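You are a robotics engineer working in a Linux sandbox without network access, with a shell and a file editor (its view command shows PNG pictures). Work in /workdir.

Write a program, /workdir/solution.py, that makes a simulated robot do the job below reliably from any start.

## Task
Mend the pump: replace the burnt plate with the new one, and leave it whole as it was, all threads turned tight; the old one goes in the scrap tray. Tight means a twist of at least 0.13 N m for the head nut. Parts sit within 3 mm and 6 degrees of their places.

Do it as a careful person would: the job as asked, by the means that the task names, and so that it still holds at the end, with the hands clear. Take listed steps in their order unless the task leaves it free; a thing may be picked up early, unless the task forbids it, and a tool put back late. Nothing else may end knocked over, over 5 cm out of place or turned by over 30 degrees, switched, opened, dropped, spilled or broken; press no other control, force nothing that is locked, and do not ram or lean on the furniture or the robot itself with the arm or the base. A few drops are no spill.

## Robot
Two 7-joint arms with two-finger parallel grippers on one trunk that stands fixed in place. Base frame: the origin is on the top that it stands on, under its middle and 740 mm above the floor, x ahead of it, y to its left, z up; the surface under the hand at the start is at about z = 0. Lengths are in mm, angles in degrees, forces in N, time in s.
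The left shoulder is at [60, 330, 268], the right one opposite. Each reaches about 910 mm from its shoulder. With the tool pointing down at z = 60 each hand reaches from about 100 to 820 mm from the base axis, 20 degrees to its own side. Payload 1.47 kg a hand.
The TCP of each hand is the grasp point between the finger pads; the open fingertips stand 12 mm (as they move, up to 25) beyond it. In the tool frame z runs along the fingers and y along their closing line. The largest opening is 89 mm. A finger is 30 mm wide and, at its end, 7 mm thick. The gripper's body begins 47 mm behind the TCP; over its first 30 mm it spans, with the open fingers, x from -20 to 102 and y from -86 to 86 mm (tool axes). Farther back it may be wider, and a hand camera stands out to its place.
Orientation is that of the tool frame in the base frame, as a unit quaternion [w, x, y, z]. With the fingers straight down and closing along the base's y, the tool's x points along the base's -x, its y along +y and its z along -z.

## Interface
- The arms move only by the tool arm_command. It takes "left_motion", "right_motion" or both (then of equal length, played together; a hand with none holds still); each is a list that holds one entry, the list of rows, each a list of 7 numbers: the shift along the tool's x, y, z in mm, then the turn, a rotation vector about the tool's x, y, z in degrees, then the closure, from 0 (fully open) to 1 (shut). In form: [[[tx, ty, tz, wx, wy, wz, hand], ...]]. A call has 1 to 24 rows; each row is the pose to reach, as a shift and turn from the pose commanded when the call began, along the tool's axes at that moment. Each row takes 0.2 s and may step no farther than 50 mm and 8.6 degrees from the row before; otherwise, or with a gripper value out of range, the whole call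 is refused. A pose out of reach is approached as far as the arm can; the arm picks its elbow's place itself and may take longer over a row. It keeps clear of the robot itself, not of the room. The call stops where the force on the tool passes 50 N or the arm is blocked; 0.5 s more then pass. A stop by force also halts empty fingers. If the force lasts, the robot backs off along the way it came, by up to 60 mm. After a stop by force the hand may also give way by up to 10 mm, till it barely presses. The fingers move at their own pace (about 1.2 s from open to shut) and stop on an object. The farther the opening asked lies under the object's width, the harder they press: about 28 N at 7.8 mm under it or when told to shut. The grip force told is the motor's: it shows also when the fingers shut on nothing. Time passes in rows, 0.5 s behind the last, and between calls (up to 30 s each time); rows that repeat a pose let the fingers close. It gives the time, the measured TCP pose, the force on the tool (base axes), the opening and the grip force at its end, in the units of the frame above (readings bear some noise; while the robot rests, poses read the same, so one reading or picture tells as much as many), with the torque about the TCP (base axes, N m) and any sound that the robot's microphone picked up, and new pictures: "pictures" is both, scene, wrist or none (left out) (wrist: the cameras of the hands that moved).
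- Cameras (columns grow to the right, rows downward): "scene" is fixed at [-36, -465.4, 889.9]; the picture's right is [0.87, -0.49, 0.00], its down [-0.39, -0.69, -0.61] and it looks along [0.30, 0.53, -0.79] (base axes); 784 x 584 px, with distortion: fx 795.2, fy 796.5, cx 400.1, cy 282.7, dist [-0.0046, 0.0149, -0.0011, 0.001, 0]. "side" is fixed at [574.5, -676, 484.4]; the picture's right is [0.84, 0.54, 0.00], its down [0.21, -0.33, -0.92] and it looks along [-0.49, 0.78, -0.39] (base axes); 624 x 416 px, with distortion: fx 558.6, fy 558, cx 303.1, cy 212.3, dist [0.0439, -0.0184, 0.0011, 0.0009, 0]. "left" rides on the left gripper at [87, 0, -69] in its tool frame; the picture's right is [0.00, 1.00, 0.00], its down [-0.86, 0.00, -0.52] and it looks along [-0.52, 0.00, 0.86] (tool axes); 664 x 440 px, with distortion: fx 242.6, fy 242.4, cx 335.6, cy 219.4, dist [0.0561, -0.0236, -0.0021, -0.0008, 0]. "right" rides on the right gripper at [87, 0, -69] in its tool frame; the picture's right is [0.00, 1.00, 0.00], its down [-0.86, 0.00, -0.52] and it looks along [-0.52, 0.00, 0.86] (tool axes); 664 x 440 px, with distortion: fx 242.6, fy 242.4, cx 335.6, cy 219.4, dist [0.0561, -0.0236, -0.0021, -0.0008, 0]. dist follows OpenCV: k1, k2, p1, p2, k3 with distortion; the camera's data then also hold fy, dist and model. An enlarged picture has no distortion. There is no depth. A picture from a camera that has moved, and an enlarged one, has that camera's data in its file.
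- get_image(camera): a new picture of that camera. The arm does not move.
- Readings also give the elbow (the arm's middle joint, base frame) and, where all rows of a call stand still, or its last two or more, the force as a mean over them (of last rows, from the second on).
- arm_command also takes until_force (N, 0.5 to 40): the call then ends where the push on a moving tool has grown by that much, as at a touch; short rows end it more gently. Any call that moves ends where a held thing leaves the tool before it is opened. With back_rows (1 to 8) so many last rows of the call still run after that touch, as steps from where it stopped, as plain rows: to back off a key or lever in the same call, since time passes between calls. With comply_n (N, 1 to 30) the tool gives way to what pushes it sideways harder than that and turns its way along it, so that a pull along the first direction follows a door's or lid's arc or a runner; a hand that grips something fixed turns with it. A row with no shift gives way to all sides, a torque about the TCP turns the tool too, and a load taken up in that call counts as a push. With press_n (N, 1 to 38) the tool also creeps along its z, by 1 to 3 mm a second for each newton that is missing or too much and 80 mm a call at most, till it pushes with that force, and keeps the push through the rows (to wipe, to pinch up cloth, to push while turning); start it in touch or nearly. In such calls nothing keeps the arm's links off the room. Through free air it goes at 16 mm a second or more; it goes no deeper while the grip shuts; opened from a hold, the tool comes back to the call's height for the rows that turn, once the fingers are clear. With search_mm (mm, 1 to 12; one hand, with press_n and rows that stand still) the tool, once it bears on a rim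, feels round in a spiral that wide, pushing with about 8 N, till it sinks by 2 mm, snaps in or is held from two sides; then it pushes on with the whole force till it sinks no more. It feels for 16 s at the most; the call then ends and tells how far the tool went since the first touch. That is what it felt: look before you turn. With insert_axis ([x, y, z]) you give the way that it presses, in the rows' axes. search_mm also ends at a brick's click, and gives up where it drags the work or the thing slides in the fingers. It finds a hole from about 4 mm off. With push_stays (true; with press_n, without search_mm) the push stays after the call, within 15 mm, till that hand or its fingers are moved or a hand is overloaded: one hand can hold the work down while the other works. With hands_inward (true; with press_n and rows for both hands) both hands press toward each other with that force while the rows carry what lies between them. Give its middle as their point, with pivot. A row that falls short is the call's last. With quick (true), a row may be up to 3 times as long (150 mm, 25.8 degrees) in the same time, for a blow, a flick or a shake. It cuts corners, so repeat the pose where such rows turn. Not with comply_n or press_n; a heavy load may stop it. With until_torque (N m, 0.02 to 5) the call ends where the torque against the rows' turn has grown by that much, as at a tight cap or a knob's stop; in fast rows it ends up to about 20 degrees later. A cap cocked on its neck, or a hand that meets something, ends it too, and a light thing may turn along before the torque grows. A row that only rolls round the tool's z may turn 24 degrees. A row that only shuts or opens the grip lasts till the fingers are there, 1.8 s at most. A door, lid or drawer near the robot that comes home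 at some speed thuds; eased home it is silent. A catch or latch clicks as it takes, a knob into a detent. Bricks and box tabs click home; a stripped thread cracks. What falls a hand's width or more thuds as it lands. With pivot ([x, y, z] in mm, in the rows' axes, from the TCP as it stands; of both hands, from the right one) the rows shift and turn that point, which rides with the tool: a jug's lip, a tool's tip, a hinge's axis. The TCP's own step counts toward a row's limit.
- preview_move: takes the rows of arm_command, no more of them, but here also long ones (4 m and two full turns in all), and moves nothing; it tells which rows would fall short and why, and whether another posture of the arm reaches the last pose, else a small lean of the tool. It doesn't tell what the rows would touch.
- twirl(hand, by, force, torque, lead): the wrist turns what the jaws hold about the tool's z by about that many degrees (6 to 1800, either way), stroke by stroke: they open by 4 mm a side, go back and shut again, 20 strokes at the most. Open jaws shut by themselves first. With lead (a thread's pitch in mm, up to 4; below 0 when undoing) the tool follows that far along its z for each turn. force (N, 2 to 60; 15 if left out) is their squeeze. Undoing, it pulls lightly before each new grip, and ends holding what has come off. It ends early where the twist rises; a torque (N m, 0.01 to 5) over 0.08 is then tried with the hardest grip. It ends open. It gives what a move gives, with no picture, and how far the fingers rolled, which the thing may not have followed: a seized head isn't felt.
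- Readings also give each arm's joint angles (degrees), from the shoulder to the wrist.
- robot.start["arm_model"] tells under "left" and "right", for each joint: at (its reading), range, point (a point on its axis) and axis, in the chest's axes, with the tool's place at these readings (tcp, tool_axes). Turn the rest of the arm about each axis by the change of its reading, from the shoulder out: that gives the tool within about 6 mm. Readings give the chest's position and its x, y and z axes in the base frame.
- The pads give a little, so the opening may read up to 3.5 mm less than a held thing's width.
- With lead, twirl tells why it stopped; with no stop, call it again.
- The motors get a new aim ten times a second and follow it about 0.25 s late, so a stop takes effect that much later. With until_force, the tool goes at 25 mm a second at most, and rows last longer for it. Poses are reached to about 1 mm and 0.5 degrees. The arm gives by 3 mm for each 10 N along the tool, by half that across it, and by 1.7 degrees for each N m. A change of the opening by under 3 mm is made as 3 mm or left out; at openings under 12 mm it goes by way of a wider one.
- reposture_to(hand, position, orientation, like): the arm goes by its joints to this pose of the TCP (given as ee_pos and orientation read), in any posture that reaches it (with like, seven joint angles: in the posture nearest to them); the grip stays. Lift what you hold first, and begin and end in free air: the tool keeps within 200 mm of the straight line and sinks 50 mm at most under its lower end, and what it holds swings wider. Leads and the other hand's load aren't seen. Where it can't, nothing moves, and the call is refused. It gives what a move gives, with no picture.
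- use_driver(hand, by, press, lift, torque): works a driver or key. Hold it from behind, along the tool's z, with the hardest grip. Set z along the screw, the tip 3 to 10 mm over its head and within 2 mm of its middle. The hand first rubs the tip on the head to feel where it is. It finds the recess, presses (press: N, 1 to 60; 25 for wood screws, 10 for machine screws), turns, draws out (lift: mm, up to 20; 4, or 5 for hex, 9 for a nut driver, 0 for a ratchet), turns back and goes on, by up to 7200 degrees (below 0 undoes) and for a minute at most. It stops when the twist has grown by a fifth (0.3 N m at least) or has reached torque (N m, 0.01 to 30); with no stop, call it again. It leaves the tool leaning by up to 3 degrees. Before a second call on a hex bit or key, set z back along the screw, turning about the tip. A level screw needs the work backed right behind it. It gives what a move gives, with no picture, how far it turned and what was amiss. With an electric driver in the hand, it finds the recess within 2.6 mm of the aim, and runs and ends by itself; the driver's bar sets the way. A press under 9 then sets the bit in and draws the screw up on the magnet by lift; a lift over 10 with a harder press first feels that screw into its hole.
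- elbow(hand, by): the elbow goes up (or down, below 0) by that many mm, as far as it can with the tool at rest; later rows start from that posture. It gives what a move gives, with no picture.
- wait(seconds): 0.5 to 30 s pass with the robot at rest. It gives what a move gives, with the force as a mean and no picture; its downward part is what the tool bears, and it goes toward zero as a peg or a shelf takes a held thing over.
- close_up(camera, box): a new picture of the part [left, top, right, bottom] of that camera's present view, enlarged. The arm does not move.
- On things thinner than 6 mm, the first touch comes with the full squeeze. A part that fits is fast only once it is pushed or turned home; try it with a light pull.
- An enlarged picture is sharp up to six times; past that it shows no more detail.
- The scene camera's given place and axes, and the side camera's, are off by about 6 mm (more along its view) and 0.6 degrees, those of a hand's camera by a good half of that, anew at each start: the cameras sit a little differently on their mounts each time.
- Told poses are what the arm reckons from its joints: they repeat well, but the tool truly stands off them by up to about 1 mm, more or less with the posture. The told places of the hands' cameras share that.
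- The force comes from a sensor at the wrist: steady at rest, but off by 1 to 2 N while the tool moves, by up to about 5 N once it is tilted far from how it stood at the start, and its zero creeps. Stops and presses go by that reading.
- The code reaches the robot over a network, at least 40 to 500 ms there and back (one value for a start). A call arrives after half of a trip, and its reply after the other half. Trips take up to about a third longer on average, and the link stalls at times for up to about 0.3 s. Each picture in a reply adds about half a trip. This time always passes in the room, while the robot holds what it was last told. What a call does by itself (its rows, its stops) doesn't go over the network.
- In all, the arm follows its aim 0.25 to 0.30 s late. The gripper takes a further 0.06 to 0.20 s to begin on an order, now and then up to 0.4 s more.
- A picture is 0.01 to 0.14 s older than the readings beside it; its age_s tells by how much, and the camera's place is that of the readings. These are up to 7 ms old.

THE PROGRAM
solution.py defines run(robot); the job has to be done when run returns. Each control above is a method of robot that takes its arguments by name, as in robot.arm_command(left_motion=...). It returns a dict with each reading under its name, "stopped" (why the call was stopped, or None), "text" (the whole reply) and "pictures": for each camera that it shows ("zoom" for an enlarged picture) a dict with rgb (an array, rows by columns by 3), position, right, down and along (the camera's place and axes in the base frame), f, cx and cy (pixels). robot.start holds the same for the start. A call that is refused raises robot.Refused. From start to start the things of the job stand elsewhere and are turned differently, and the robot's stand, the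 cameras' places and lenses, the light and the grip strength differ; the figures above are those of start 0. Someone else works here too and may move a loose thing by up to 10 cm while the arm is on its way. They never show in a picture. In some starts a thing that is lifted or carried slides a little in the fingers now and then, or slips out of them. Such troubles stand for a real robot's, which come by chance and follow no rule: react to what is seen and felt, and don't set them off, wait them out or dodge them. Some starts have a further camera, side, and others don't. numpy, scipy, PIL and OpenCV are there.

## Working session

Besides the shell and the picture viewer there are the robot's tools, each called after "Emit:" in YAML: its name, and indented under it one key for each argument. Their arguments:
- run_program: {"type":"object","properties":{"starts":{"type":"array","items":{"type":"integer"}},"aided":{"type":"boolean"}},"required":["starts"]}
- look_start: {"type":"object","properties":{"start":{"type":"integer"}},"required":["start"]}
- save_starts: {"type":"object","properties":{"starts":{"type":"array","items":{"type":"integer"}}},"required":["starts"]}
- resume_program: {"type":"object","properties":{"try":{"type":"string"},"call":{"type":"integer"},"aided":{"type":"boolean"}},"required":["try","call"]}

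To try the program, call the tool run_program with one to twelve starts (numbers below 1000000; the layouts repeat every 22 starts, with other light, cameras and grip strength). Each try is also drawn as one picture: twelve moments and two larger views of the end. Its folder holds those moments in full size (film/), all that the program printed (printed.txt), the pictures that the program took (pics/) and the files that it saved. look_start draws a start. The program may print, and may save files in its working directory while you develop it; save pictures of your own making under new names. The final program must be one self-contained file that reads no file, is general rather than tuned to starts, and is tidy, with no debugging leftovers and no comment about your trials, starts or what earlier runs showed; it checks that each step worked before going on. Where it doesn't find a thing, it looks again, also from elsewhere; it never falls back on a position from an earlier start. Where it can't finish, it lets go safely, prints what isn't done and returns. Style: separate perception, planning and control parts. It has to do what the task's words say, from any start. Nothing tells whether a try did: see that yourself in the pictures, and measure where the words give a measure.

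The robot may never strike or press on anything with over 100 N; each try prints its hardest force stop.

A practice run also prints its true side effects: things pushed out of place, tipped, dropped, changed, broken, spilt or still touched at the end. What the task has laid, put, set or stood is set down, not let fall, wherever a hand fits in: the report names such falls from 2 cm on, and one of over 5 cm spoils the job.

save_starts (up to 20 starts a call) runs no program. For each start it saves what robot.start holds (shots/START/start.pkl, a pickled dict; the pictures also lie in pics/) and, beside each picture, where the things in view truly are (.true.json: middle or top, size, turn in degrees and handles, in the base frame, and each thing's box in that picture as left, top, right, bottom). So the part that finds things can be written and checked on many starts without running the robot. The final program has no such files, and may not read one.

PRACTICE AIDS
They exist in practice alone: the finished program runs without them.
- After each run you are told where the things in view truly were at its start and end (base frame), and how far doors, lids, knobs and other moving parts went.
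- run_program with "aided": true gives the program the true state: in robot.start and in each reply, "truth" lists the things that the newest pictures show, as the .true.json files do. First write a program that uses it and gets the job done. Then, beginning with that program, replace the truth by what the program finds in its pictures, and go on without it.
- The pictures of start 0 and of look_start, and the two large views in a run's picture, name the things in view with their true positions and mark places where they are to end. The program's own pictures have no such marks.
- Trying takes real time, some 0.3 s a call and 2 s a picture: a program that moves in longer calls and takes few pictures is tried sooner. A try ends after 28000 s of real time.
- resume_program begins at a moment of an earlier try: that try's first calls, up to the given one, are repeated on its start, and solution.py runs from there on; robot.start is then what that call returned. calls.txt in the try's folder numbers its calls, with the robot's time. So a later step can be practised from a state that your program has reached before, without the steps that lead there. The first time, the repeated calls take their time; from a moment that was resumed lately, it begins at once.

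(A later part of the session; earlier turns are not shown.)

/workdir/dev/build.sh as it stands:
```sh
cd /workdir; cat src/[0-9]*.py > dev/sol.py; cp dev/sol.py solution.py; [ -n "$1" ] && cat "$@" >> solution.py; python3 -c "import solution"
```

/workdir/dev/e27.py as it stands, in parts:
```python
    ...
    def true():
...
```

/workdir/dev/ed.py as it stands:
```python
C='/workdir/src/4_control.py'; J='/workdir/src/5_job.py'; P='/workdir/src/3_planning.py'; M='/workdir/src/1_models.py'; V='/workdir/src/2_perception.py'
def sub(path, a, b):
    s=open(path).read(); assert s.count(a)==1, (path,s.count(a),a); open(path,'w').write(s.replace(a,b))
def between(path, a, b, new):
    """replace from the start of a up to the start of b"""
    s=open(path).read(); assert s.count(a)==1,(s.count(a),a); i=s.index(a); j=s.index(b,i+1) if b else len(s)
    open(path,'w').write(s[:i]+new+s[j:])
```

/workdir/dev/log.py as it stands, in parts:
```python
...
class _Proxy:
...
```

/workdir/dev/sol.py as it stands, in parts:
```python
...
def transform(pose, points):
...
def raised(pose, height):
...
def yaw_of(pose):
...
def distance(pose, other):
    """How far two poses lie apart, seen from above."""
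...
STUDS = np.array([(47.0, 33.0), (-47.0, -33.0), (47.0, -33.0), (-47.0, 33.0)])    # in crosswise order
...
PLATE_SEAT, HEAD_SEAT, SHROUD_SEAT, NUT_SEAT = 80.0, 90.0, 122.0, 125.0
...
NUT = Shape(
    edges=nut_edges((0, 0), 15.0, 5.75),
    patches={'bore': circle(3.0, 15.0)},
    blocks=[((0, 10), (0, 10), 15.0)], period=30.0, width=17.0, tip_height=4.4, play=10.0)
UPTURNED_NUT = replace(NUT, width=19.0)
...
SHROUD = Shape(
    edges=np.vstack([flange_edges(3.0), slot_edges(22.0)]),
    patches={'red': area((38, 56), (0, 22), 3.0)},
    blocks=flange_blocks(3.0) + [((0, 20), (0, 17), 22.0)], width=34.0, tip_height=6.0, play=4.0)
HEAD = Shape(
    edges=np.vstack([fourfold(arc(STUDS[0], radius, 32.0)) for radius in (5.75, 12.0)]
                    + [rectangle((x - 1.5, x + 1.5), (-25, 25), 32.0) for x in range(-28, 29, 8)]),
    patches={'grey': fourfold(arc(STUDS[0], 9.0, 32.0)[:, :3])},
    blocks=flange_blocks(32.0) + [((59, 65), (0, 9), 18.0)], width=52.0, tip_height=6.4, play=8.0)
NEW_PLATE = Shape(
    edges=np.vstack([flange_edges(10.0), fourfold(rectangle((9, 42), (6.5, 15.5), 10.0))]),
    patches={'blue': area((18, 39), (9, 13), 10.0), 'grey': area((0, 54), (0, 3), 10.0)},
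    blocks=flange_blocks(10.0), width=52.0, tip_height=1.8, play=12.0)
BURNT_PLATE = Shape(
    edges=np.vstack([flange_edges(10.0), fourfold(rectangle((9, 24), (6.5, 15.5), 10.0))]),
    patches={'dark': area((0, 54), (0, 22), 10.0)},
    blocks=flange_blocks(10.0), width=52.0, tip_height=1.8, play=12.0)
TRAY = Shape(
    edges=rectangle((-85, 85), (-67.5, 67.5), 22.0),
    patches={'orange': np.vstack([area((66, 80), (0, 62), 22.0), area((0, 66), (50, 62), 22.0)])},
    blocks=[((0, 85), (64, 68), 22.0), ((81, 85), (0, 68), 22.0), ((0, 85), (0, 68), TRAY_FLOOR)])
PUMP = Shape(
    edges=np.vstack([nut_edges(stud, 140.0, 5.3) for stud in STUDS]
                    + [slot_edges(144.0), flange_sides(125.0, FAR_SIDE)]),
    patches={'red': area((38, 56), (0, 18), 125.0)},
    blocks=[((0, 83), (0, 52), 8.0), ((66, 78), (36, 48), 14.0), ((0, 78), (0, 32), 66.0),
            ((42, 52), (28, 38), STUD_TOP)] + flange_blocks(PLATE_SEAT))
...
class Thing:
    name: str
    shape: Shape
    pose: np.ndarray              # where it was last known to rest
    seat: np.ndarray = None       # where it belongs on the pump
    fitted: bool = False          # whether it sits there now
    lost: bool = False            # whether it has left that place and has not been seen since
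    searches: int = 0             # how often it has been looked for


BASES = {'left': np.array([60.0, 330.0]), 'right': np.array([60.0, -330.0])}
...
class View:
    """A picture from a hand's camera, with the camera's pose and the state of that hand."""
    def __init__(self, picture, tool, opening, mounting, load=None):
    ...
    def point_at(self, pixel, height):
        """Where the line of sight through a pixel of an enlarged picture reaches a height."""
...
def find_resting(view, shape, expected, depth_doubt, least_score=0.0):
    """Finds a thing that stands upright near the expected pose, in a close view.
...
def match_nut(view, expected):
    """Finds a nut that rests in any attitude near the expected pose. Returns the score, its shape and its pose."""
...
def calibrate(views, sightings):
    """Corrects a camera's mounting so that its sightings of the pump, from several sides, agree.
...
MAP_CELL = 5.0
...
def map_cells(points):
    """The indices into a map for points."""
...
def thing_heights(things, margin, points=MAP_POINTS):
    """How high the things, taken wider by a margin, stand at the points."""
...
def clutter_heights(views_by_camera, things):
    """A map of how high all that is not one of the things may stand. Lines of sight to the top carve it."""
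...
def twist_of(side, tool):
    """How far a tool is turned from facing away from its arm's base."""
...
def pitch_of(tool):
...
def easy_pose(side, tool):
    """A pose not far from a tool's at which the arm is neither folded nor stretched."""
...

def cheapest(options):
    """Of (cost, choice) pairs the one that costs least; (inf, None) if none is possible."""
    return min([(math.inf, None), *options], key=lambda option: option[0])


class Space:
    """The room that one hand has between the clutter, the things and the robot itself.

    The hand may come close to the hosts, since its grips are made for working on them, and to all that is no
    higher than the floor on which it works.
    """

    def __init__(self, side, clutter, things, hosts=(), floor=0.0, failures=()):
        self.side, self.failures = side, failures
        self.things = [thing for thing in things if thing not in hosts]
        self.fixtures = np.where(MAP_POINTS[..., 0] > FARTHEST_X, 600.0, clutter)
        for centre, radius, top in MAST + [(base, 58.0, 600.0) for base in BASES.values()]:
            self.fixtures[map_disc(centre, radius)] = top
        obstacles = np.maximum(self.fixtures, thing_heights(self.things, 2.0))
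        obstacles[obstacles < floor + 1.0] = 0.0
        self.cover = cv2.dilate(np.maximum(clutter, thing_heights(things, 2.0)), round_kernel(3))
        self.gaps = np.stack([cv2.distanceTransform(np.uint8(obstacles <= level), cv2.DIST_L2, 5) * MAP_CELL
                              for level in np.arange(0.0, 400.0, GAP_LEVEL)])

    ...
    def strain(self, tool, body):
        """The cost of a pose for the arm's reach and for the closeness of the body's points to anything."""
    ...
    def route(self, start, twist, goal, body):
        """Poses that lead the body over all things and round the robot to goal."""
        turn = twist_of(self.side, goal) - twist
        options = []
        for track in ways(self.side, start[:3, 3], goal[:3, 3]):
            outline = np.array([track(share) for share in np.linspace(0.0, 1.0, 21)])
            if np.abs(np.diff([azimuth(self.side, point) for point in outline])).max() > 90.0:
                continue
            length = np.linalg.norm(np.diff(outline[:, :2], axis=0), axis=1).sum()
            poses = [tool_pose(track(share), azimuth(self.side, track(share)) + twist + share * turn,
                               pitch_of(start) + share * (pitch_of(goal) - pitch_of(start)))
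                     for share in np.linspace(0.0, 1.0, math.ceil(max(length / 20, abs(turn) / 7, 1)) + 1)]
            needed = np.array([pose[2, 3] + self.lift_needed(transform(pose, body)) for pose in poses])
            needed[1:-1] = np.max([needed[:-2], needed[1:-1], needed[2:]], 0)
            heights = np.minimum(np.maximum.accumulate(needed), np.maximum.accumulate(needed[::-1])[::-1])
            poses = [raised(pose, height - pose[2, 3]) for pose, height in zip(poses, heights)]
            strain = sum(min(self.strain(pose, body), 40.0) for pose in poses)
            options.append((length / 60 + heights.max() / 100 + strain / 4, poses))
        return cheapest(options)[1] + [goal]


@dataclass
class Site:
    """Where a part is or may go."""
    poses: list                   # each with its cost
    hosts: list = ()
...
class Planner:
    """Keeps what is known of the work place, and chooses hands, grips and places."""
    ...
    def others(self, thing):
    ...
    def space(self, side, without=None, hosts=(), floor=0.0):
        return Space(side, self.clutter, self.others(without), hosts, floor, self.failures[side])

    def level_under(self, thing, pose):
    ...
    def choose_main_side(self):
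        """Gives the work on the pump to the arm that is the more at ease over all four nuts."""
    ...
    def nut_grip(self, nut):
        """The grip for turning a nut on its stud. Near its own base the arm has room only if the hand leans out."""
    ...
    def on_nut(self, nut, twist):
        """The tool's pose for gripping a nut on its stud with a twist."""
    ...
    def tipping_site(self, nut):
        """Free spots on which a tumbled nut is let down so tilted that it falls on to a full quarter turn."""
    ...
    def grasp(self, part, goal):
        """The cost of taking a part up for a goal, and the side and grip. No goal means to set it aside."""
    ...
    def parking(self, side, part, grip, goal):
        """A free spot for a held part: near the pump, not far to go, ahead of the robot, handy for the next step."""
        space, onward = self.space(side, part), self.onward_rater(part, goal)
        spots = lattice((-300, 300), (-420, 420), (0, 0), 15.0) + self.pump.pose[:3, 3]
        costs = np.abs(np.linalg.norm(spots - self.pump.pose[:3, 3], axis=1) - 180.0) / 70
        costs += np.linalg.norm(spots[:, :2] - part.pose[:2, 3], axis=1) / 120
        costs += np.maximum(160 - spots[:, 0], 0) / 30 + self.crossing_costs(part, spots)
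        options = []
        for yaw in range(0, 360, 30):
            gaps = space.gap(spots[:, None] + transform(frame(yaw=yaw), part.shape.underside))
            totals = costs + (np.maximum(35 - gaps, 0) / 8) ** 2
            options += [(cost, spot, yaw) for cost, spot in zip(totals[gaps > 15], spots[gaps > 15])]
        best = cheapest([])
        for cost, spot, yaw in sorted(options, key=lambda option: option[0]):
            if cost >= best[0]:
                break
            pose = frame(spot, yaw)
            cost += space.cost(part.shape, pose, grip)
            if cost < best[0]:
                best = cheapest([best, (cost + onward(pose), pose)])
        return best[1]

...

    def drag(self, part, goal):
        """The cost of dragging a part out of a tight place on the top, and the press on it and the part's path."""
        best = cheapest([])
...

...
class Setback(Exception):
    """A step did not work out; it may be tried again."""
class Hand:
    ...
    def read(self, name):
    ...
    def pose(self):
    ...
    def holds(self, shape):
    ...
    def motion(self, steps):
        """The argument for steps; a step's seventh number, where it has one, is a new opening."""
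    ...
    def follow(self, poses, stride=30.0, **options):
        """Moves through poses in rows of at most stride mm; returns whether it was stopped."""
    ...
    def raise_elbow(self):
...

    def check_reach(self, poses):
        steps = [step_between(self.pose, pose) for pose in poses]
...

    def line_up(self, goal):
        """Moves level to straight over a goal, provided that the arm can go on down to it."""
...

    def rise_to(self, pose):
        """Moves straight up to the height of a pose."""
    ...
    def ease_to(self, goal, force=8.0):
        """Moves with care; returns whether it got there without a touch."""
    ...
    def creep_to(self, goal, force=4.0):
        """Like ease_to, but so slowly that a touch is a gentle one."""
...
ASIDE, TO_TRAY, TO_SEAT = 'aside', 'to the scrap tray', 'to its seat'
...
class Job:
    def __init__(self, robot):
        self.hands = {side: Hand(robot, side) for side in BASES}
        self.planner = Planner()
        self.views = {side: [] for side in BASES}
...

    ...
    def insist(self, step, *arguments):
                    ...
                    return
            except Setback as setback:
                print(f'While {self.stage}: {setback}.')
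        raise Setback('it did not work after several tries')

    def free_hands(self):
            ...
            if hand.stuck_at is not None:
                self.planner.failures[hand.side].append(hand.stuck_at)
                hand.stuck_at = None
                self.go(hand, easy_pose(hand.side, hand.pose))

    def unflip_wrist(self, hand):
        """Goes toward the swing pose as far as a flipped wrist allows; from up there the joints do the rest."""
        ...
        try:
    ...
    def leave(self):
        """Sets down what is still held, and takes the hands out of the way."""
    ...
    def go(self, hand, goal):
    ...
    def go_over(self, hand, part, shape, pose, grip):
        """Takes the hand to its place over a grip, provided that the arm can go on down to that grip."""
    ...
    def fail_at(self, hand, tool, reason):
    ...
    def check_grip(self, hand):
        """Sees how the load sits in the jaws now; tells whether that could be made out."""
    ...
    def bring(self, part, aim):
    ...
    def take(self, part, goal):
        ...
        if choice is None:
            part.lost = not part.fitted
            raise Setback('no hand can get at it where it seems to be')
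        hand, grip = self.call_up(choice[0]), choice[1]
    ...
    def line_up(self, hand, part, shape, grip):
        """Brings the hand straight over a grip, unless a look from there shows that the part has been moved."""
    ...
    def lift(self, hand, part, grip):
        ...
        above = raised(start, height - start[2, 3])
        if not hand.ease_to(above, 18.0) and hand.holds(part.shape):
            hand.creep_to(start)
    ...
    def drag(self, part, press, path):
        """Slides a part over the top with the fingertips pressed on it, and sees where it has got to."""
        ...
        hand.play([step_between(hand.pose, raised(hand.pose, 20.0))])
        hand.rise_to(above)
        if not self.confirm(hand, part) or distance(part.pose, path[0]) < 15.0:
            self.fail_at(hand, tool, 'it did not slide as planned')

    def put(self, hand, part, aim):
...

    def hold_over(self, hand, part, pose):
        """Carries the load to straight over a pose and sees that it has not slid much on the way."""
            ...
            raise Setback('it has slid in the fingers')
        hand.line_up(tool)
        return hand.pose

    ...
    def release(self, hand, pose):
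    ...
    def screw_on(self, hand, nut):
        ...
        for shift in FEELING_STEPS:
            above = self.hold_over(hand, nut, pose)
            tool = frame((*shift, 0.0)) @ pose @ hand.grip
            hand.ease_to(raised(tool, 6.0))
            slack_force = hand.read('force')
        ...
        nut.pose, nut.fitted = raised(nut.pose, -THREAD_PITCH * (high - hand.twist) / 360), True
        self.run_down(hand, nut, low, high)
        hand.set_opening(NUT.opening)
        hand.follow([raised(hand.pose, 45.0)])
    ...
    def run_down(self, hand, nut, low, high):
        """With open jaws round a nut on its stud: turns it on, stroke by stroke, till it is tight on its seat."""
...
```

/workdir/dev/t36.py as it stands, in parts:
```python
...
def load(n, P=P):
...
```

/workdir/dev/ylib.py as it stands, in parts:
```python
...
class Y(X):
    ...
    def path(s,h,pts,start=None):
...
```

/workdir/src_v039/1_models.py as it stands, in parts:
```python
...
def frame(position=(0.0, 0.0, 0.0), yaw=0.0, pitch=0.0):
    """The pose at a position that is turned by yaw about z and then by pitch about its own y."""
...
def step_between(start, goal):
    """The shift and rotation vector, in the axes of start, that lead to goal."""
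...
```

```bash
cd /workdir/dev && cat > e_.py <<'EOF'
from ed import *
sub(J, """            hand.rise_to(above)
            if not self.check_grip(hand):
                raise Setback('it no longer seems to sit upright in the fingers')
""", """            hand.rise_to(above)
""")
sub(J, """            above = self.hold_over(hand, nut, pose)
            tool = frame((*shift, 0.0)) @ pose @ hand.grip
""", """            above = self.hold_over(hand, nut, pose, has_touched=any(shift))
            tool = frame((*shift, 0.0)) @ pose @ hand.grip
""")
between(J, """    def hold_over(self, hand, part, pose):""", """        hand.line_up(tool)
        return hand.pose""", '''    def hold_over(self, hand, part, pose, has_touched=False):
        """Carries the load to straight over a pose and sees that it has not slid much on the way.

        A load that has touched something may have swung right round, so it has to be made out anew.
        """
        planned = pose @ hand.grip
        self.go_over(hand, part, part.shape, pose, hand.grip)
        seen = self.check_grip(hand)
        tool = pose @ hand.grip
        if np.abs(step_between(planned, tool)).max() > 5.0 or (has_touched and not seen):
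            raise Setback('it has slid in the fingers')
''')
sub(J, """        self.run_down(hand, nut, low, high)
        hand.set_opening""", """        hand.follow([self.planner.on_nut(nut, hand.twist)])
        self.run_down(hand, nut, low, high)
        hand.set_opening""")
sub(J, """            except Setback as setback:
                print(f'While""", """            except (Setback, self.robot.Refused) as setback:
                print(f'While""")
sub(J, """    def __init__(self, robot):
        self.hands""", """    def __init__(self, robot):
        self.robot = robot
        self.hands""")
EOF
python3 e_.py; cd ..; python3 - <<'EOF'
import json,glob
for f in sorted(glob.glob('shots/2/pics/*true.json'))[:4]:
    d=json.load(open(f)); d=d if isinstance(d,list) else d.get('things',d)
    for t in d:
        if 'leaflet' in t['name']: print(t); break
EOF
ls runs/039_start178/pics | grep png | sort -n | head -14 | tr '\n' ' '; grep -n "^MAST" -B1 -A3 src/1_models.py; sed -n '/^def fingertip_reach/,$p' src/1_models.py; awk '$1>=170 && $1<=204 {printf "%s:%s:%s ", $1,$2,substr($4,1,4)}' runs/039_start178/calls.txt
```

```text
{'name': 'pump leaflet', 'centre': [508.0, -235.0, 133.0], 'size': [420.0, 193.0, 265.0], 'yaw': -93.0, 'tilt': 0, 'foot_top_z': [0.0, 265.0], 'box': [40, 166, 344, 344]}
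{'name': 'pump leaflet', 'centre': [508.0, -235.0, 133.0], 'size': [420.0, 193.0, 265.0], 'yaw': -93.0, 'tilt': 0, 'foot_top_z': [0.0, 265.0], 'box': [469, 287, 693, 462]}
{'name': 'pump leaflet', 'centre': [508.0, -235.0, 133.0], 'size': [420.0, 193.0, 265.0], 'yaw': -93.0, 'tilt': 0, 'foot_top_z': [0.0, 265.0], 'box': [516, 220, 809, 588]}
{'name': 'pump leaflet', 'centre': [508.0, -235.0, 133.0], 'size': [420.0, 193.0, 265.0], 'yaw': -93.0, 'tilt': 0, 'foot_top_z': [0.0, 265.0], 'box': [-21, 124, 241, 370]}
000_left.png 000_right.png 000_scene.png 000_side.png 006_left.png 010_left.png 014_left.png 026_right.png 030_right.png 034_right.png 045_zoom.png 047_right.png 051_zoom.png 052_right.png 259-WRIST_LENGTH, WRIST_OFFSET = 247.0, 76.0      # from the TCP back to the wrist, and from there aside
260:MAST = [((0.0, 0.0), 62.0, 140.0), ((-25.0, 0.0), 30.0, 600.0)]      # upright cylinders: centre, radius, top
261-FULL_OPENING = 89.0
262-FINGER_HALF_WIDTH = 15.0
263-POINTING_DOWN = np.diag([1.0, -1.0, -1.0, 1.0])
def fingertip_reach(opening):
    """How far the fingertips stand beyond the TCP."""
    return float(np.interp(opening, (5, 20, 40, 55, 70, 89), (24.9, 25.4, 24.3, 22.1, 18.9, 12.4)))


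@lru_cache
def gripper_points(opening):
    """Points that fill the hand, in the tool frame."""
    half, tip = opening / 2, fingertip_reach(opening)
    boxes = [((-15, 15), (half, half + 8), (tip, tip - 20)),
             ((-15, 15), (half, half + 14), (tip - 25, tip - 40)),
             ((-15, 15), (half + 10, half + 24), (-22, -38)),
             ((-18, 18), (half + 20, half + 42), (-47, -77)),
             ((-22, 32), (0, 50), (-45, -45)),
             ((-57, -30), (0, 18), (-79, -118)),
             ((75, 112), (0, 15), (-60, -100))]
    side = np.vstack([lattice(*box, 8.0) for box in boxes])
    wrist = [circle(radius, z)[::8] for radius, z in ((42, -110), (42, -160), (55, -215))]
    return np.vstack([side, side * [1, -1, 1]] + wrist)
170:410.6:arm_ 171:411.7:arm_ 172:415.5:arm_ 173:417.3:arm_ 174:420.1:arm_ 175:421.3:arm_ 176:422.3:arm_ 177:425.8:arm_ 178:427.4:arm_ 179:430.2:arm_ 180:431.4:arm_ 181:432.5:arm_ 182:435.8:arm_ 183:437.4:arm_ 184:439.2:arm_ 185:442.2:arm_ 186:443.4:arm_ 187:444.4:arm_ 188:448.1:arm_ 189:449.7:arm_ 190:451.6:arm_ 191:454.5:arm_ 192:455.7:arm_ 193:457.3:arm_ 194:460.1:arm_ 195:461.3:elbo 196:466.2:arm_ 197:467.3:elbo 198:467.6:clos 199:469.9:arm_ 200:470.9:elbo 201:471.2:clos 202:471.7:clos 203:473.5:clos 204:475.0:clos 
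```

Emit:
resume_program:
  try: "039_start188"
  call: 473

```text
start 188: the program ran to its end; ended at 943 s after 0 calls; force stops 0; side effects: none; picture: runs/041_start188/film.png
truly, at the start (base frame, mm): new plate middle [318.0, -211.0, 5.0], turned 82.0 degrees; finned cylinder head middle [200.0, -120.0, 106.0], turned -90.0 degrees; red air shroud middle [200.0, -120.0, 133.0], turned -90.0 degrees; head nut middle [167.0, -73.0, 133.0], turned -90.0 degrees; head nut middle [233.0, -73.0, 133.0], turned -90.0 degrees; head nut middle [167.0, -167.0, 133.0], turned -90.0 degrees; head nut middle [233.0, -167.0, 133.0], turned -90.0 degrees; burnt plate middle [200.0, -120.0, 85.0], turned -90.0 degrees; scrap top [171.0, 145.0, 4.0], turned -92.0 degrees; pump leaflet middle [538.0, -69.0, 133.0], turned -97.0 degrees
truly, at the end (base frame, mm): new plate middle [200.0, -120.0, 85.0], turned 90.0 degrees; finned cylinder head middle [18.0, 196.0, 16.0], turned -43.0 degrees; red air shroud middle [320.0, 135.0, 11.0], turned -90.0 degrees; head nut middle [304.0, 30.0, 8.0], turned -90.0 degrees; head nut middle [349.0, -30.0, 8.0], turned -90.0 degrees; head nut middle [365.0, 30.0, 8.0], turned -60.0 degrees; head nut middle [350.0, -120.0, 8.0], turned -90.0 degrees; burnt plate middle [174.0, 147.0, 9.0], turned -90.0 degrees; scrap top [171.0, 145.0, 4.0], turned -92.0 degrees; scrap tray middle [171.0, 145.0, 11.0], turned -92.0 degrees; bronze silencer middle [162.0, 389.0, 36.0], turned -90.0 degrees; push-in gauge middle [217.0, 389.0, 32.0], turned -90.0 degrees
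truly, parts that move: small parts box lid turns from 0 (shut) to 150 (open) degrees: -0 at the start, -0 to -0 on the way, -0 at the end
None | ['t: 943.2', 'right_ee_pos: [11.6, 192.1, 192.3]', 'right_orientation: [-0.001, 0.353, 0.936, -0.001]', 'right_force: [-0.4, -0.6, -0.6]', 'right_mean force: [-0.08, -0.53, -1.48]', 'right_torque: [0.09, -0.05, 0.0]', 'right_width: 62.6', 'right_gripper_force: 0.0', 'right_joint angles: [32.9, 33.2, 74.8, 105.9, -34.3, 68.5, -19.8]', 'right_elbow: [177.0, -194.0, 506.0]', "right joints allow a turn about the tool's z of: [0.0, -10.0]", 'head pan, tilt: [-4.9, 66.3]', 'heard: thud']
[]
```

```bash
cd /workdir && cat src/[0-9]*.py > dev/sol.py && cd dev && cat > rec.py <<'EOF'
import json, glob, os, numpy as np, cv2, time
from sol import *
import sol
np.set_printoptions(precision=1, suppress=True, linewidth=200)
T=frame((87,0,-69)); T[:3,:3]=np.column_stack([[0,1,0],[-0.856,0,-0.517],[-0.517,0,0.856]])
def loadp(f):
    d=json.load(open(f[:-4]+'.json')); d['rgb']=cv2.imread(f)[...,::-1]
    cam=frame(d['position']); cam[:3,:3]=Rotation.from_matrix(np.column_stack([d['right'],d['down'],d['along']])).as_matrix()
    return View(d, cam@np.linalg.inv(T), 88.8, np.zeros(6))
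def planner(run, pump, plate, tray):
    V={s:[loadp(f) for f in sorted(glob.glob(f'../runs/{run}/pics/*_{s}.png')) if '000_' not in f] for s in BASES}
    P=Planner(); pump=Thing('pump',PUMP,frame((*pump,0),-90),fitted=True); P.pump=pump
    plate=Thing('new',NEW_PLATE,frame((*plate[:2],0),plate[2])); tray=Thing('tray',TRAY,frame((*tray[:2],0),tray[2]))
    P.things=[pump,plate,tray]; P.choose_main_side(); P.clutter=clutter_heights(V.values(),P.things)
    def fitted(n,s,p): seat=pump.pose@frame(p); return Thing(n,s,seat,seat,True)
    nuts=[fitted(f'n{i}',NUT,(*s,NUT_SEAT)) for i,s in enumerate(STUDS)]
    sh,hd,bp=fitted('shroud',SHROUD,(0,0,SHROUD_SEAT)),fitted('head',HEAD,(0,0,HEAD_SEAT)),fitted('burnt',BURNT_PLATE,(0,0,PLATE_SEAT))
    plate.seat=bp.seat; P.things+=[*nuts,sh,hd,bp]
    return P,dict(nuts=nuts,shroud=sh,head=hd,burnt=bp,plate=plate,tray=tray)
def draw(P):
    s=P.space(P.main_side); im=np.dstack([255-np.minimum(s.fixtures,280)*0.8]*3); th=thing_heights(P.things,0.0)
    im[th>0]=(60,60,230); im[th>20]=(200,60,60)
    return cv2.resize(np.uint8(im[::-1,::-1]),None,fx=2,fy=2,interpolation=cv2.INTER_NEAREST)
EOF
cat > t40.py <<'EOF'
from rec import *
P,D=planner('039_start188',(200,-120),(318,-211,82),(171,145,-92)); ims=[]
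for t in D['nuts']+[D['shroud'],D['head']]:
    side,grip=P.grasp(t,None)[1] if t.shape is not NUT else ('right',P.nut_grip(t))
    t.fitted=False; t.pose=P.parking(side,t,grip,None); print(t.name,t.pose[:2,3],round(yaw_of(t.pose)))
ims.append(draw(P))
P,D=planner('039_start178',(250,-420),(138,-533,-85),(191,-170,-57))
v=loadp('../runs/039_start178/pics/264_zoom.png'); p=v.point_at(v.size/2,8.0); sc,sh,pose=match_nut(v,frame((*p[:2],0),0)); print(sc,pose[:3,3],yaw_of(pose))
n=D['nuts'][1]; n.fitted=False; n.shape=sh; n.pose=pose; ims.append(draw(P))
i,j=map_cells(pose[:3,3]); print(P.clutter[i-2:i+26,j-9:j+10:3].T.astype(int))
cv2.imwrite('../view/maps.png',np.hstack(ims))
EOF
python3 t40.py
```

```text
n0 [350. -30.] 60
n1 [305.  30.] 60
n2 [335. -90.] 60
n3 [365.  30.] 90
shroud [ 290. -360.] 180
head [320. 150.] -90
0.76338863 [ 388.3 -417.4    0. ] 0.0
[[  0   0   0   0   0   0   0   0   0   0   0   0   0   0   0   0   0   0   0   0   0   0   0   0   0   0   0   0]
 [  0   0   0   0   0   0   0   0   0   0   0   0   0   0   0   0   0   0 120 120 160 160 180 280 280 280 280 280]
 [  0   0   0   0   0   0  60  60  80  80  80 100 100 120 120 140 140 160 160 180 220 280 280 280 280 280 280 280]
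 [  0   0   0   0   0   0  60  80  80 100 100 120 120 140 140 160 160 160 240 280 280 280 280 280 280 280 280 280]
 [  0   0   0   0   0   0  80 100 100 120 120 140 140 160 160 160 180 200 280 280 280 280 280 280 280 280 280 280]
 [  0   0   0   0   0   0  60 120 120 140 140 160 160 160 180 180 200 220 280 280 280 280 280 280 280 280 280 280]
 [  0   0   0   0   0   0  60 100 140 140 160 160 180 180 200 200 220 220 280 280 280 280 280 280 280 280 280 280]]
```

View /workdir/view/maps.png

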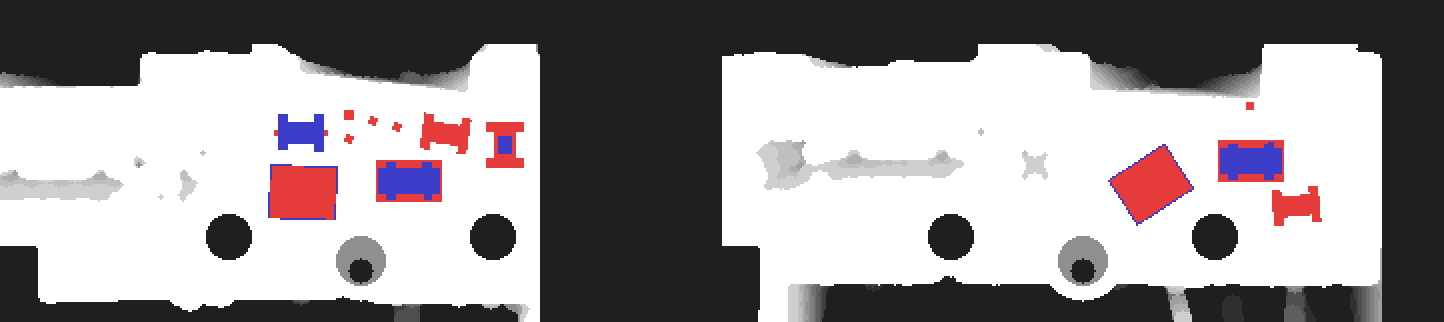

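```bash
cd /workdir/dev && cat > t41.py <<'EOF'
from rec import *
P,D=planner('039_start178',(250,-420),(138,-533,-85),(191,-170,-57))
D['nuts'][0].fitted=False; D['nuts'][0].pose=frame((290,-590,0))
n=D['nuts'][1]; n.fitted=False; n.shape=UPTURNED_NUT
c0=P.clutter.copy()
def show(tag):
    t=time.time(); goal=P.tipping_site(n); g=P.grasp(n,goal); d=P.drag(n,goal)
    print(tag,'grasp',round(g[0],1),g[1] and (round(twist_of('right',n.pose@g[1][1])),round(pitch_of(g[1][1]))),'drag',round(d[0],1),d[1] and (round(twist_of('right',n.pose@d[1][0])),round(pitch_of(d[1][0])),d[1][1][-1][:2,3]),round(time.time()-t,1))
for x in (370,380,388,392):
    n.pose=frame((x,-417.4,0),0); P.clutter=c0.copy(); show(x)
    depth=cv2.distanceTransform(np.uint8(c0>0),cv2.DIST_L2,5)*MAP_CELL
    for slope in (3.0,2.0,1.6):
        P.clutter=np.minimum(c0,depth*slope); show(f'   slope {slope}')
EOF
python3 t41.py; python3 - <<'EOF'
import sys; sys.path.insert(0,'/workdir/dev')
from rec import *
# the leaflet's face from two views: corner of its foot
for n,px in ((249,(115*664/340,33*664/340)),(264,(246*664/340,44*664/340))):
    v=loadp(f'/workdir/runs/039_start178/pics/{n}_zoom.png'); print(v.size, v.point_at(np.array(px),0.0))
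EOF
```

```text
370 grasp 24.6 (-102, 12) drag 15.9 (-105, 20, array([ 406.2, -552.6])) 1.6
   slope 3.0 grasp 16.7 (-103, 0) drag 11.3 (-4, 0, array([ 406.2, -552.6])) 1.7
   slope 2.0 grasp 14.5 (-45, 0) drag 9.5 (-64, 0, array([ 406.2, -552.6])) 1.5
   slope 1.6 grasp 14.5 (-45, 0) drag 9.5 (-64, 0, array([ 406.2, -552.6])) 1.6
380 grasp 48.4 (-103, 20) drag 38.7 (-85, 30, array([ 380. , -557.4])) 1.6
   slope 3.0 grasp 21.6 (-15, -6) drag 14.5 (-85, 30, array([ 380. , -557.4])) 1.6
   slope 2.0 grasp 18.3 (-15, 0) drag 10.9 (-65, 0, array([ 380. , -557.4])) 1.5
   slope 1.6 grasp 16.6 (15, -6) drag 9.9 (-5, 12, array([ 380. , -557.4])) 1.5
388 grasp inf None drag inf None 1.3
   slope 3.0 grasp 42.6 (-16, -6) drag 37.5 (-105, 0, array([ 388. , -557.4])) 1.6
   slope 2.0 grasp 23.3 (15, -12) drag 13.5 (-66, 12, array([ 388. , -557.4])) 1.4
   slope 1.6 grasp 17.6 (15, -6) drag 12.7 (-5, 12, array([ 388. , -557.4])) 1.5
392 grasp inf None drag inf None 1.3
   slope 3.0 grasp inf None drag 38.9 (-86, 30, array([ 345.4, -591.3])) 1.5
   slope 2.0 grasp 23.4 (15, -20) drag 15.4 (-65, 0, array([ 392. , -557.4])) 1.5
   slope 1.6 grasp 18.6 (15, -6) drag 14.5 (15, 0, array([ 392. , -557.4])) 1.5
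[664 441] [ 396.9 -439.1    0. ]
[664 441] [ 398.4 -441.6    0. ]
```

```bash
cd /workdir/dev && cat > e_.py <<'EOF'
from ed import *
sub(M, """    searches: int = 0 """, """    cramped: bool = False         # whether it lies so close to clutter that no grip keeps well clear of that
    searches: int = 0 """)
sub(P, """def cheapest(options):""", '''def leaning_back(clutter):
    """The map of clutter as it is if that rises from its foot no more steeply than a card on its stand."""
    return np.minimum(clutter, 2.2 * MAP_CELL * cv2.distanceTransform(np.uint8(clutter > 0), cv2.DIST_L2, 5))


def cheapest(options):''')
sub(P, """    higher than the floor on which it works.
    \"\"\"

    def __init__(self, side, clutter, things, hosts=(), floor=0.0, failures=()):
""", """    higher than the floor on which it works. In a cramped place it may feel its way down into the clutter's margin.
    \"\"\"

    def __init__(self, side, clutter, things, hosts=(), floor=0.0, failures=(), cramped=False):
""")
sub(P, """FARTHEST_X, 600.0, clutter)""", """FARTHEST_X, 600.0, leaning_back(clutter) if cramped else clutter)""")
sub(P, """        return Space(side, self.clutter, self.others(without), hosts, floor, self.failures[side])
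""", """        return Space(side, self.clutter, self.others(without), hosts, floor, self.failures[side],
                     without is not None and without.cramped)
""")
sub(P, """np.maximum(160 - spots[:, 0], 0) / 30""", """np.maximum(160 - spots[:, 0], 0) / 10""")
sub(J, """            part.lost = not part.fitted
""", """            part.lost = part.cramped = not part.fitted
""")
between(J, """        if not hand.ease_to(above, 18.0) and""", """    def drag(self""", """        hand.load, hand.grip, was_fitted = part, grip, part.fitted
        part.fitted = part.cramped = False
        if not hand.ease_to(above, 18.0) and hand.holds(part.shape):
            hand.creep_to(start)
            self.release(hand, part.pose)
            part.fitted = was_fitted
            hand.follow([above])
            self.fail_at(hand, start, 'it did not come up freely')
        hand.raise_elbow()

""")
EOF
python3 e_.py; cat > e30.py <<'EOF'


def run(robot):
    global _LOG
    _LOG = open('log.txt', 'w')
    r = _Proxy(robot); job = Job(r); h = job.hands['right']; h.opening = 43.0
    def pv(tag, goal):
        t = robot.preview_move(**h.motion([step_between(h.pose, goal)]))['text']; print(tag, t[:230].replace('\n', ' ') if 'fall short' in t else 'ok')
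    def state(tag): print(tag, h.pose[:3, 3], round(h.twist), h.read('joint angles'), h.read('elbow'), h.read('width'), [l for l in h.readings['text'].split('\n') if not l.startswith(('left_', 'right_', 'chest', 'truth', 't:'))])
    def probe():
        pv('up', raised(h.pose, 40)); pv('down', raised(h.pose, -40))
        for a in range(0, 360, 90): pv(f'dir {a}', frame(transform(frame(yaw=a), (60, 0, 0))) @ h.pose)
        pv('easy', easy_pose('right', h.pose))
    state('start'); probe(); h.raise_elbow(); state('elbow'); probe()
EOF
cd ..; sh dev/build.sh dev/log.py dev/e30.py
```

```text
(no output)
```

Emit:
resume_program:
  try: "039_start188"
  call: 472

```text
start 188: the program ran to its end; ended at 947 s after 17 calls; force stops 0; side effects: cp head is still touched; picture: runs/042_start188/film.png
truly, at the start (base frame, mm): new plate middle [318.0, -211.0, 5.0], turned 82.0 degrees; finned cylinder head middle [200.0, -120.0, 106.0], turned -90.0 degrees; red air shroud middle [200.0, -120.0, 133.0], turned -90.0 degrees; head nut middle [167.0, -73.0, 133.0], turned -90.0 degrees; head nut middle [233.0, -73.0, 133.0], turned -90.0 degrees; head nut middle [167.0, -167.0, 133.0], turned -90.0 degrees; head nut middle [233.0, -167.0, 133.0], turned -90.0 degrees; burnt plate middle [200.0, -120.0, 85.0], turned -90.0 degrees; scrap top [171.0, 145.0, 4.0], turned -92.0 degrees; pump leaflet middle [538.0, -69.0, 133.0], turned -97.0 degrees
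truly, at the end (base frame, mm): new plate middle [200.0, -120.0, 85.0], turned 90.0 degrees; finned cylinder head middle [12.0, 191.0, 178.0], turned -41.0 degrees; red air shroud middle [320.0, 135.0, 11.0], turned -90.0 degrees; head nut middle [304.0, 30.0, 8.0], turned -90.0 degrees; head nut middle [349.0, -30.0, 8.0], turned -90.0 degrees; head nut middle [365.0, 30.0, 8.0], turned -60.0 degrees; head nut middle [350.0, -120.0, 8.0], turned -90.0 degrees; burnt plate middle [174.0, 147.0, 9.0], turned -90.0 degrees; scrap top [171.0, 145.0, 4.0], turned -92.0 degrees; scrap tray middle [171.0, 145.0, 11.0], turned -92.0 degrees; bronze silencer middle [162.0, 389.0, 36.0], turned -90.0 degrees; push-in gauge middle [217.0, 389.0, 32.0], turned -90.0 degrees; black end cap middle [162.0, 443.0, 23.0], turned -90.0 degrees; red-handled valve middle [265.0, 389.0, 38.0], turned -90.0 degrees; white flow valve middle [211.0, 443.0, 35.0], turned -90.0 degrees; yellow dust plug middle [162.0, 497.0, 20.0], turned -90.0 degrees
truly, parts that move: small parts box lid turns from 0 (shut) to 150 (open) degrees: -0 at the start, -0 to -0 on the way, -0 at the end
start [ 11.5 192.  191.4] 43 [32.9, 33.3, 74.7, 105.9, -34.4, 68.4, -19.7] [176.9, -194.1, 505.0] 52.1 ['right hand out of reach, approached as far as the arm can: row 18 (row 18: the arm would meet the other arm; short by 10.0 mm and 0.0 degrees)', "right joints allow a turn about the tool's z of: [0.0, -50.0]", 'head pan, tilt: [-4.9, 66.3]']
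up right hand would fall short: row 1 (row 1: the arm would meet the other arm; short by 40.0 mm and 0.0 degrees; no clear posture reaches the last pose from here; it does with the tool turned by [10.0, 11.0, 0.0] degrees about the b
down ok
dir 0 right hand would fall short: row 1 (row 1: the arm would meet the other arm; short by 60.0 mm and 0.0 degrees; no clear posture reaches the last pose from here; it does with the tool turned by [10.0, 11.0, 0.0] degrees about the b
dir 90 right hand would fall short: row 1 (row 1: the arm would meet the other arm; short by 60.0 mm and 0.0 degrees; no clear posture reaches the last pose from here)
dir 180 ok
dir 270 ok
easy ok
elbow [ 11.3 191.9 192. ] 43 [32.9, 33.2, 74.8, 105.9, -34.4, 68.4, -19.8] [177.0, -194.0, 506.0] 52.1 ['right hand out of reach, approached as far as the arm can: row 1', 'head pan, tilt: [-4.9, 66.3]']
up right hand would fall short: row 1 (row 1: the arm would meet the other arm; short by 40.0 mm and 0.0 degrees; no clear posture reaches the last pose from here; it does with the tool turned by [10.0, 11.0, 0.0] degrees about the b
down ok
dir 0 right hand would fall short: row 1 (row 1: the arm would meet the other arm; short by 60.0 mm and 0.0 degrees; no clear posture reaches the last pose from here; it does with the tool turned by [10.0, 11.0, 0.0] degrees about the b
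dir 90 right hand would fall short: row 1 (row 1: the arm would meet the other arm; short by 60.0 mm and 0.0 degrees; no clear posture reaches the last pose from here)
dir 180 ok
dir 270 ok
easy ok
```

```bash
cd /workdir/dev && cat > e_.py <<'EOF'
from ed import *
sub(P, """        return cheapest(options)[1] + [goal]
""", '''        return cheapest(options)[1] + [goal]

    def sidesteps(self, start, goal, body):
        """The poses a short level step away from start; those with room for the body and toward goal come first."""
        poses = [frame(transform(frame(yaw=yaw), (50.0, 0.0, 0.0))) @ start for yaw in range(0, 360, 45)]
        return sorted(poses, key=lambda pose: min(self.strain(pose, body), 40.0) + distance(pose, goal) / 3)
''')
between(C, """    def check_reach(self, poses):""", """    def line_up(self, goal):""", '''    def can_reach(self, poses):
        steps = [step_between(self.pose, pose) for pose in poses]
        for before, step in zip(steps, steps[1:]):
            other_way = step[3:] * (1.0 - 360.0 / max(np.linalg.norm(step[3:]), 1e-6))
            step[3:] = min((step[3:], other_way), key=lambda turn: math.dist(turn, before[3:]))
        return 'fall short' not in self.robot.preview_move(**self.motion(steps))['text']

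    def check_reach(self, poses):
        if not self.can_reach(poses):
            self.stuck_at = poses[-1]
            raise Setback('the arm cannot reach there')

''')
between(J, """                self.planner.failures[hand.side].append(hand.stuck_at)
""", """    def unflip_wrist""", '''                self.ease_arm(hand)

    def ease_arm(self, hand):
        """Takes a stuck arm to an easy pose. Where that way is barred too, it takes a step aside for the next try."""
        self.planner.failures[hand.side].append(hand.stuck_at)
        hand.stuck_at, goal = None, easy_pose(hand.side, hand.pose)
        try:
            self.go(hand, goal)
        except Setback:
            poses = self.planner.space(hand.side, hand.load).sidesteps(hand.pose, goal, hand.body)
            aside = next((pose for pose in poses if hand.stuck_at is not None and hand.can_reach([pose])), None)
            if aside is not None:
                hand.ease_to(aside)
            raise

''')
EOF
python3 e_.py; cd ..; cat src/[0-9]*.py > dev/sol.py; cd dev; cat > mkh.py <<'EOF'
from rec import *
import zlib, base64, sys
def mk(out, run, pump, plate, tray, body):
    P,D=planner(run,pump,plate,tray); mount=np.zeros(6)
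    views=[loadp(f) for f in sorted(glob.glob(f'../runs/{run}/pics/*_zoom.png'))[:3]]
    for v in views: v.mounting=mount
    pose=calibrate(views,[find_resting(v,PUMP,P.pump.pose,21.0) for v in views]); print(pose[:3,3],mount)
    z=base64.b64encode(zlib.compress(np.uint8(P.clutter/20).tobytes(),9)).decode()
    open(out,'w').write(f'''

def run(robot):
    global _LOG
    import zlib, base64
    _LOG = open('log.txt', 'w')
    r = _Proxy(robot); job = Job(r); P = job.planner; h = job.hands['right']
    h.mounting += {mount.tolist()}; h.calibrated = True; P.main_side = 'right'
    P.clutter = np.frombuffer(zlib.decompress(base64.b64decode('{z}')), np.uint8).reshape(P.clutter.shape).astype(np.float32) * 20
    job.pump = P.pump = Thing('pump', PUMP, frame({pose[:3,3].tolist()}, {yaw_of(pose)}), fitted=True)
    def fitted(n, s, p): seat = job.pump.pose @ frame(p); return Thing(n, s, seat, seat, True)
    def lay(t, x, y, yaw, z=0.0): t.fitted, t.pose = False, frame((x, y, z), yaw)
    job.nuts = [fitted(f'nut {{i}}', NUT, (*s, NUT_SEAT)) for i, s in enumerate(STUDS)]
    job.shroud, job.head, job.burnt_plate = fitted('shroud', SHROUD, (0, 0, SHROUD_SEAT)), fitted('head', HEAD, (0, 0, HEAD_SEAT)), fitted('burnt', BURNT_PLATE, (0, 0, PLATE_SEAT))
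    job.new_plate = fitted('new plate', NEW_PLATE, (0, 0, PLATE_SEAT)); lay(job.new_plate, *{plate})
    job.tray = Thing('tray', TRAY, frame((*{tray[:2]}, 0), {tray[2]}))
    P.things = [job.pump, job.new_plate, job.tray, *job.nuts, job.shroud, job.head, job.burnt_plate]
    try:
{body}
        print('DONE')
    except Exception: print(traceback.format_exc()[-600:])
    job.leave()
''')
if __name__=='__main__':
    mk('e31.py','039_start188',(200,-120),(318,-211,82),(171,145,-92),'''        job.new_plate.pose, job.new_plate.fitted = job.new_plate.seat, True
        lay(job.burnt_plate, 174, 147, -90, 4.0); lay(job.shroud, 320, 135, -90); lay(job.head, 12, 191, -41)
        for n, p in zip(job.nuts, [(304, 30), (349, -30), (365, 30), (350, -120)]): lay(n, *p, -90)
        h.opening = 43.0; h.load = job.head; h.grip = np.linalg.solve(frame((12, 191, 162), -41), h.pose); h.stuck_at = raised(h.pose, 10)
        job.bring(job.head, TO_SEAT)''')
    v=loadp('../runs/039_start178/pics/182_zoom.png'); p=v.point_at(v.size/2,8.0); print(p)
    mk('e32.py','039_start178',(250,-420),(138,-533,-85),(191,-170,-57),f'''        lay(job.nuts[0], {p[0]:.0f}, {p[1]:.0f}, 0); n = job.nuts[1]; lay(n, 330, -420, 0); n.lost = True; h.opening = 8.0
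        job.bring(n, ASIDE); job.bring(n, TO_SEAT)''')
EOF
python3 mkh.py; cd ..; sh dev/build.sh dev/log.py dev/e31.py
```

```text
[ 200.6 -119.6    0. ] [-2.1 -0.2  1.   0.1  0.1  0.1]
[ 225.1 -428.6    8. ]
[ 249.5 -420.4    0. ] [ 0.2  1.1  3.2  0.1 -0.2 -0.1]
```

Emit:
resume_program:
  try: "039_start188"
  call: 472

```text
start 188: the program ran to its end; ended at 986 s after 24 calls; force stops 0; side effects: none; picture: runs/043_start188/film.png
truly, at the start (base frame, mm): new plate middle [318.0, -211.0, 5.0], turned 82.0 degrees; finned cylinder head middle [200.0, -120.0, 106.0], turned -90.0 degrees; red air shroud middle [200.0, -120.0, 133.0], turned -90.0 degrees; head nut middle [167.0, -73.0, 133.0], turned -90.0 degrees; head nut middle [233.0, -73.0, 133.0], turned -90.0 degrees; head nut middle [167.0, -167.0, 133.0], turned -90.0 degrees; head nut middle [233.0, -167.0, 133.0], turned -90.0 degrees; burnt plate middle [200.0, -120.0, 85.0], turned -90.0 degrees; scrap top [171.0, 145.0, 4.0], turned -92.0 degrees; pump leaflet middle [538.0, -69.0, 133.0], turned -97.0 degrees
truly, at the end (base frame, mm): new plate middle [200.0, -120.0, 85.0], turned 90.0 degrees; finned cylinder head middle [200.0, -121.0, 106.0], turned -90.0 degrees; red air shroud middle [320.0, 135.0, 11.0], turned -90.0 degrees; head nut middle [304.0, 30.0, 8.0], turned -90.0 degrees; head nut middle [349.0, -30.0, 8.0], turned -90.0 degrees; head nut middle [365.0, 30.0, 8.0], turned -60.0 degrees; head nut middle [350.0, -120.0, 8.0], turned -90.0 degrees; burnt plate middle [174.0, 147.0, 9.0], turned -90.0 degrees; scrap top [171.0, 145.0, 4.0], turned -92.0 degrees
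DONE
```

```bash
cd /workdir && sh dev/build.sh dev/log.py dev/e32.py
```

```text
(no output)
```

Emit:
resume_program:
  try: "039_start178"
  call: 198

```text
start 178: the program ran to its end; ended at 837 s after 162 calls; force stops 0; side effects: none; picture: runs/044_start178/film.png
truly, at the start (base frame, mm): new plate middle [138.0, -533.0, 5.0], turned -85.0 degrees; finned cylinder head middle [250.0, -420.0, 106.0], turned -90.0 degrees; red air shroud middle [250.0, -420.0, 133.0], turned -90.0 degrees; head nut middle [217.0, -373.0, 133.0], turned -90.0 degrees; head nut middle [283.0, -373.0, 133.0], turned -90.0 degrees; head nut middle [217.0, -467.0, 133.0], turned -90.0 degrees; head nut middle [283.0, -467.0, 133.0], turned -90.0 degrees; burnt plate middle [250.0, -420.0, 85.0], turned -90.0 degrees; scrap top [191.0, -170.0, 4.0], turned -57.0 degrees; red-handled valve middle [316.0, 89.0, 38.0], turned -90.0 degrees; push-in gauge middle [267.0, 89.0, 32.0], turned -90.0 degrees; bronze silencer middle [212.0, 89.0, 36.0], turned -90.0 degrees; push-in coupler middle [322.0, 143.0, 40.0], turned -90.0 degrees; white flow valve middle [261.0, 143.0, 35.0], turned -90.0 degrees; pump leaflet middle [508.0, -235.0, 133.0], turned -93.0 degrees; black end cap middle [212.0, 143.0, 23.0], turned -90.0 degrees
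truly, at the end (base frame, mm): new plate middle [138.0, -533.0, 5.0], turned -85.0 degrees; finned cylinder head middle [250.0, -420.0, 106.0], turned -90.0 degrees; red air shroud middle [250.0, -420.0, 133.0], turned -90.0 degrees; head nut middle [217.0, -373.0, 133.0], turned -50.0 degrees; head nut middle [283.0, -373.0, 133.0], turned -90.0 degrees; head nut middle [217.0, -467.0, 133.0], turned -90.0 degrees; head nut middle [273.0, -600.0, 10.0], turned -43.0 degrees; burnt plate middle [250.0, -420.0, 85.0], turned -90.0 degrees; scrap top [191.0, -170.0, 4.0], turned -57.0 degrees
Looking for the nut 1.
While bringing the nut 1 aside: no hand can get at it where it seems to be.
Looking for the nut 1.
While bringing the nut 1 aside: the hand met something on its way down.
Looking for the nut 1.
While bringing the nut 1 aside: the nut 1 has slipped out.
Looking for the nut 1.
The nut 1 is tight at 0.22 N m.
DONE
```

```bash
cd /workdir && sh dev/build.sh && awk 'length>118' solution.py | wc -l && wc -l solution.py && python3 -m py_compile solution.py && grep -n -i -E "debug|todo|trial|start [0-9]|run [0-9]{2,}|open\(|imwrite|\.save\(" solution.py | head -20
```

```text
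1
2006 solution.py
```

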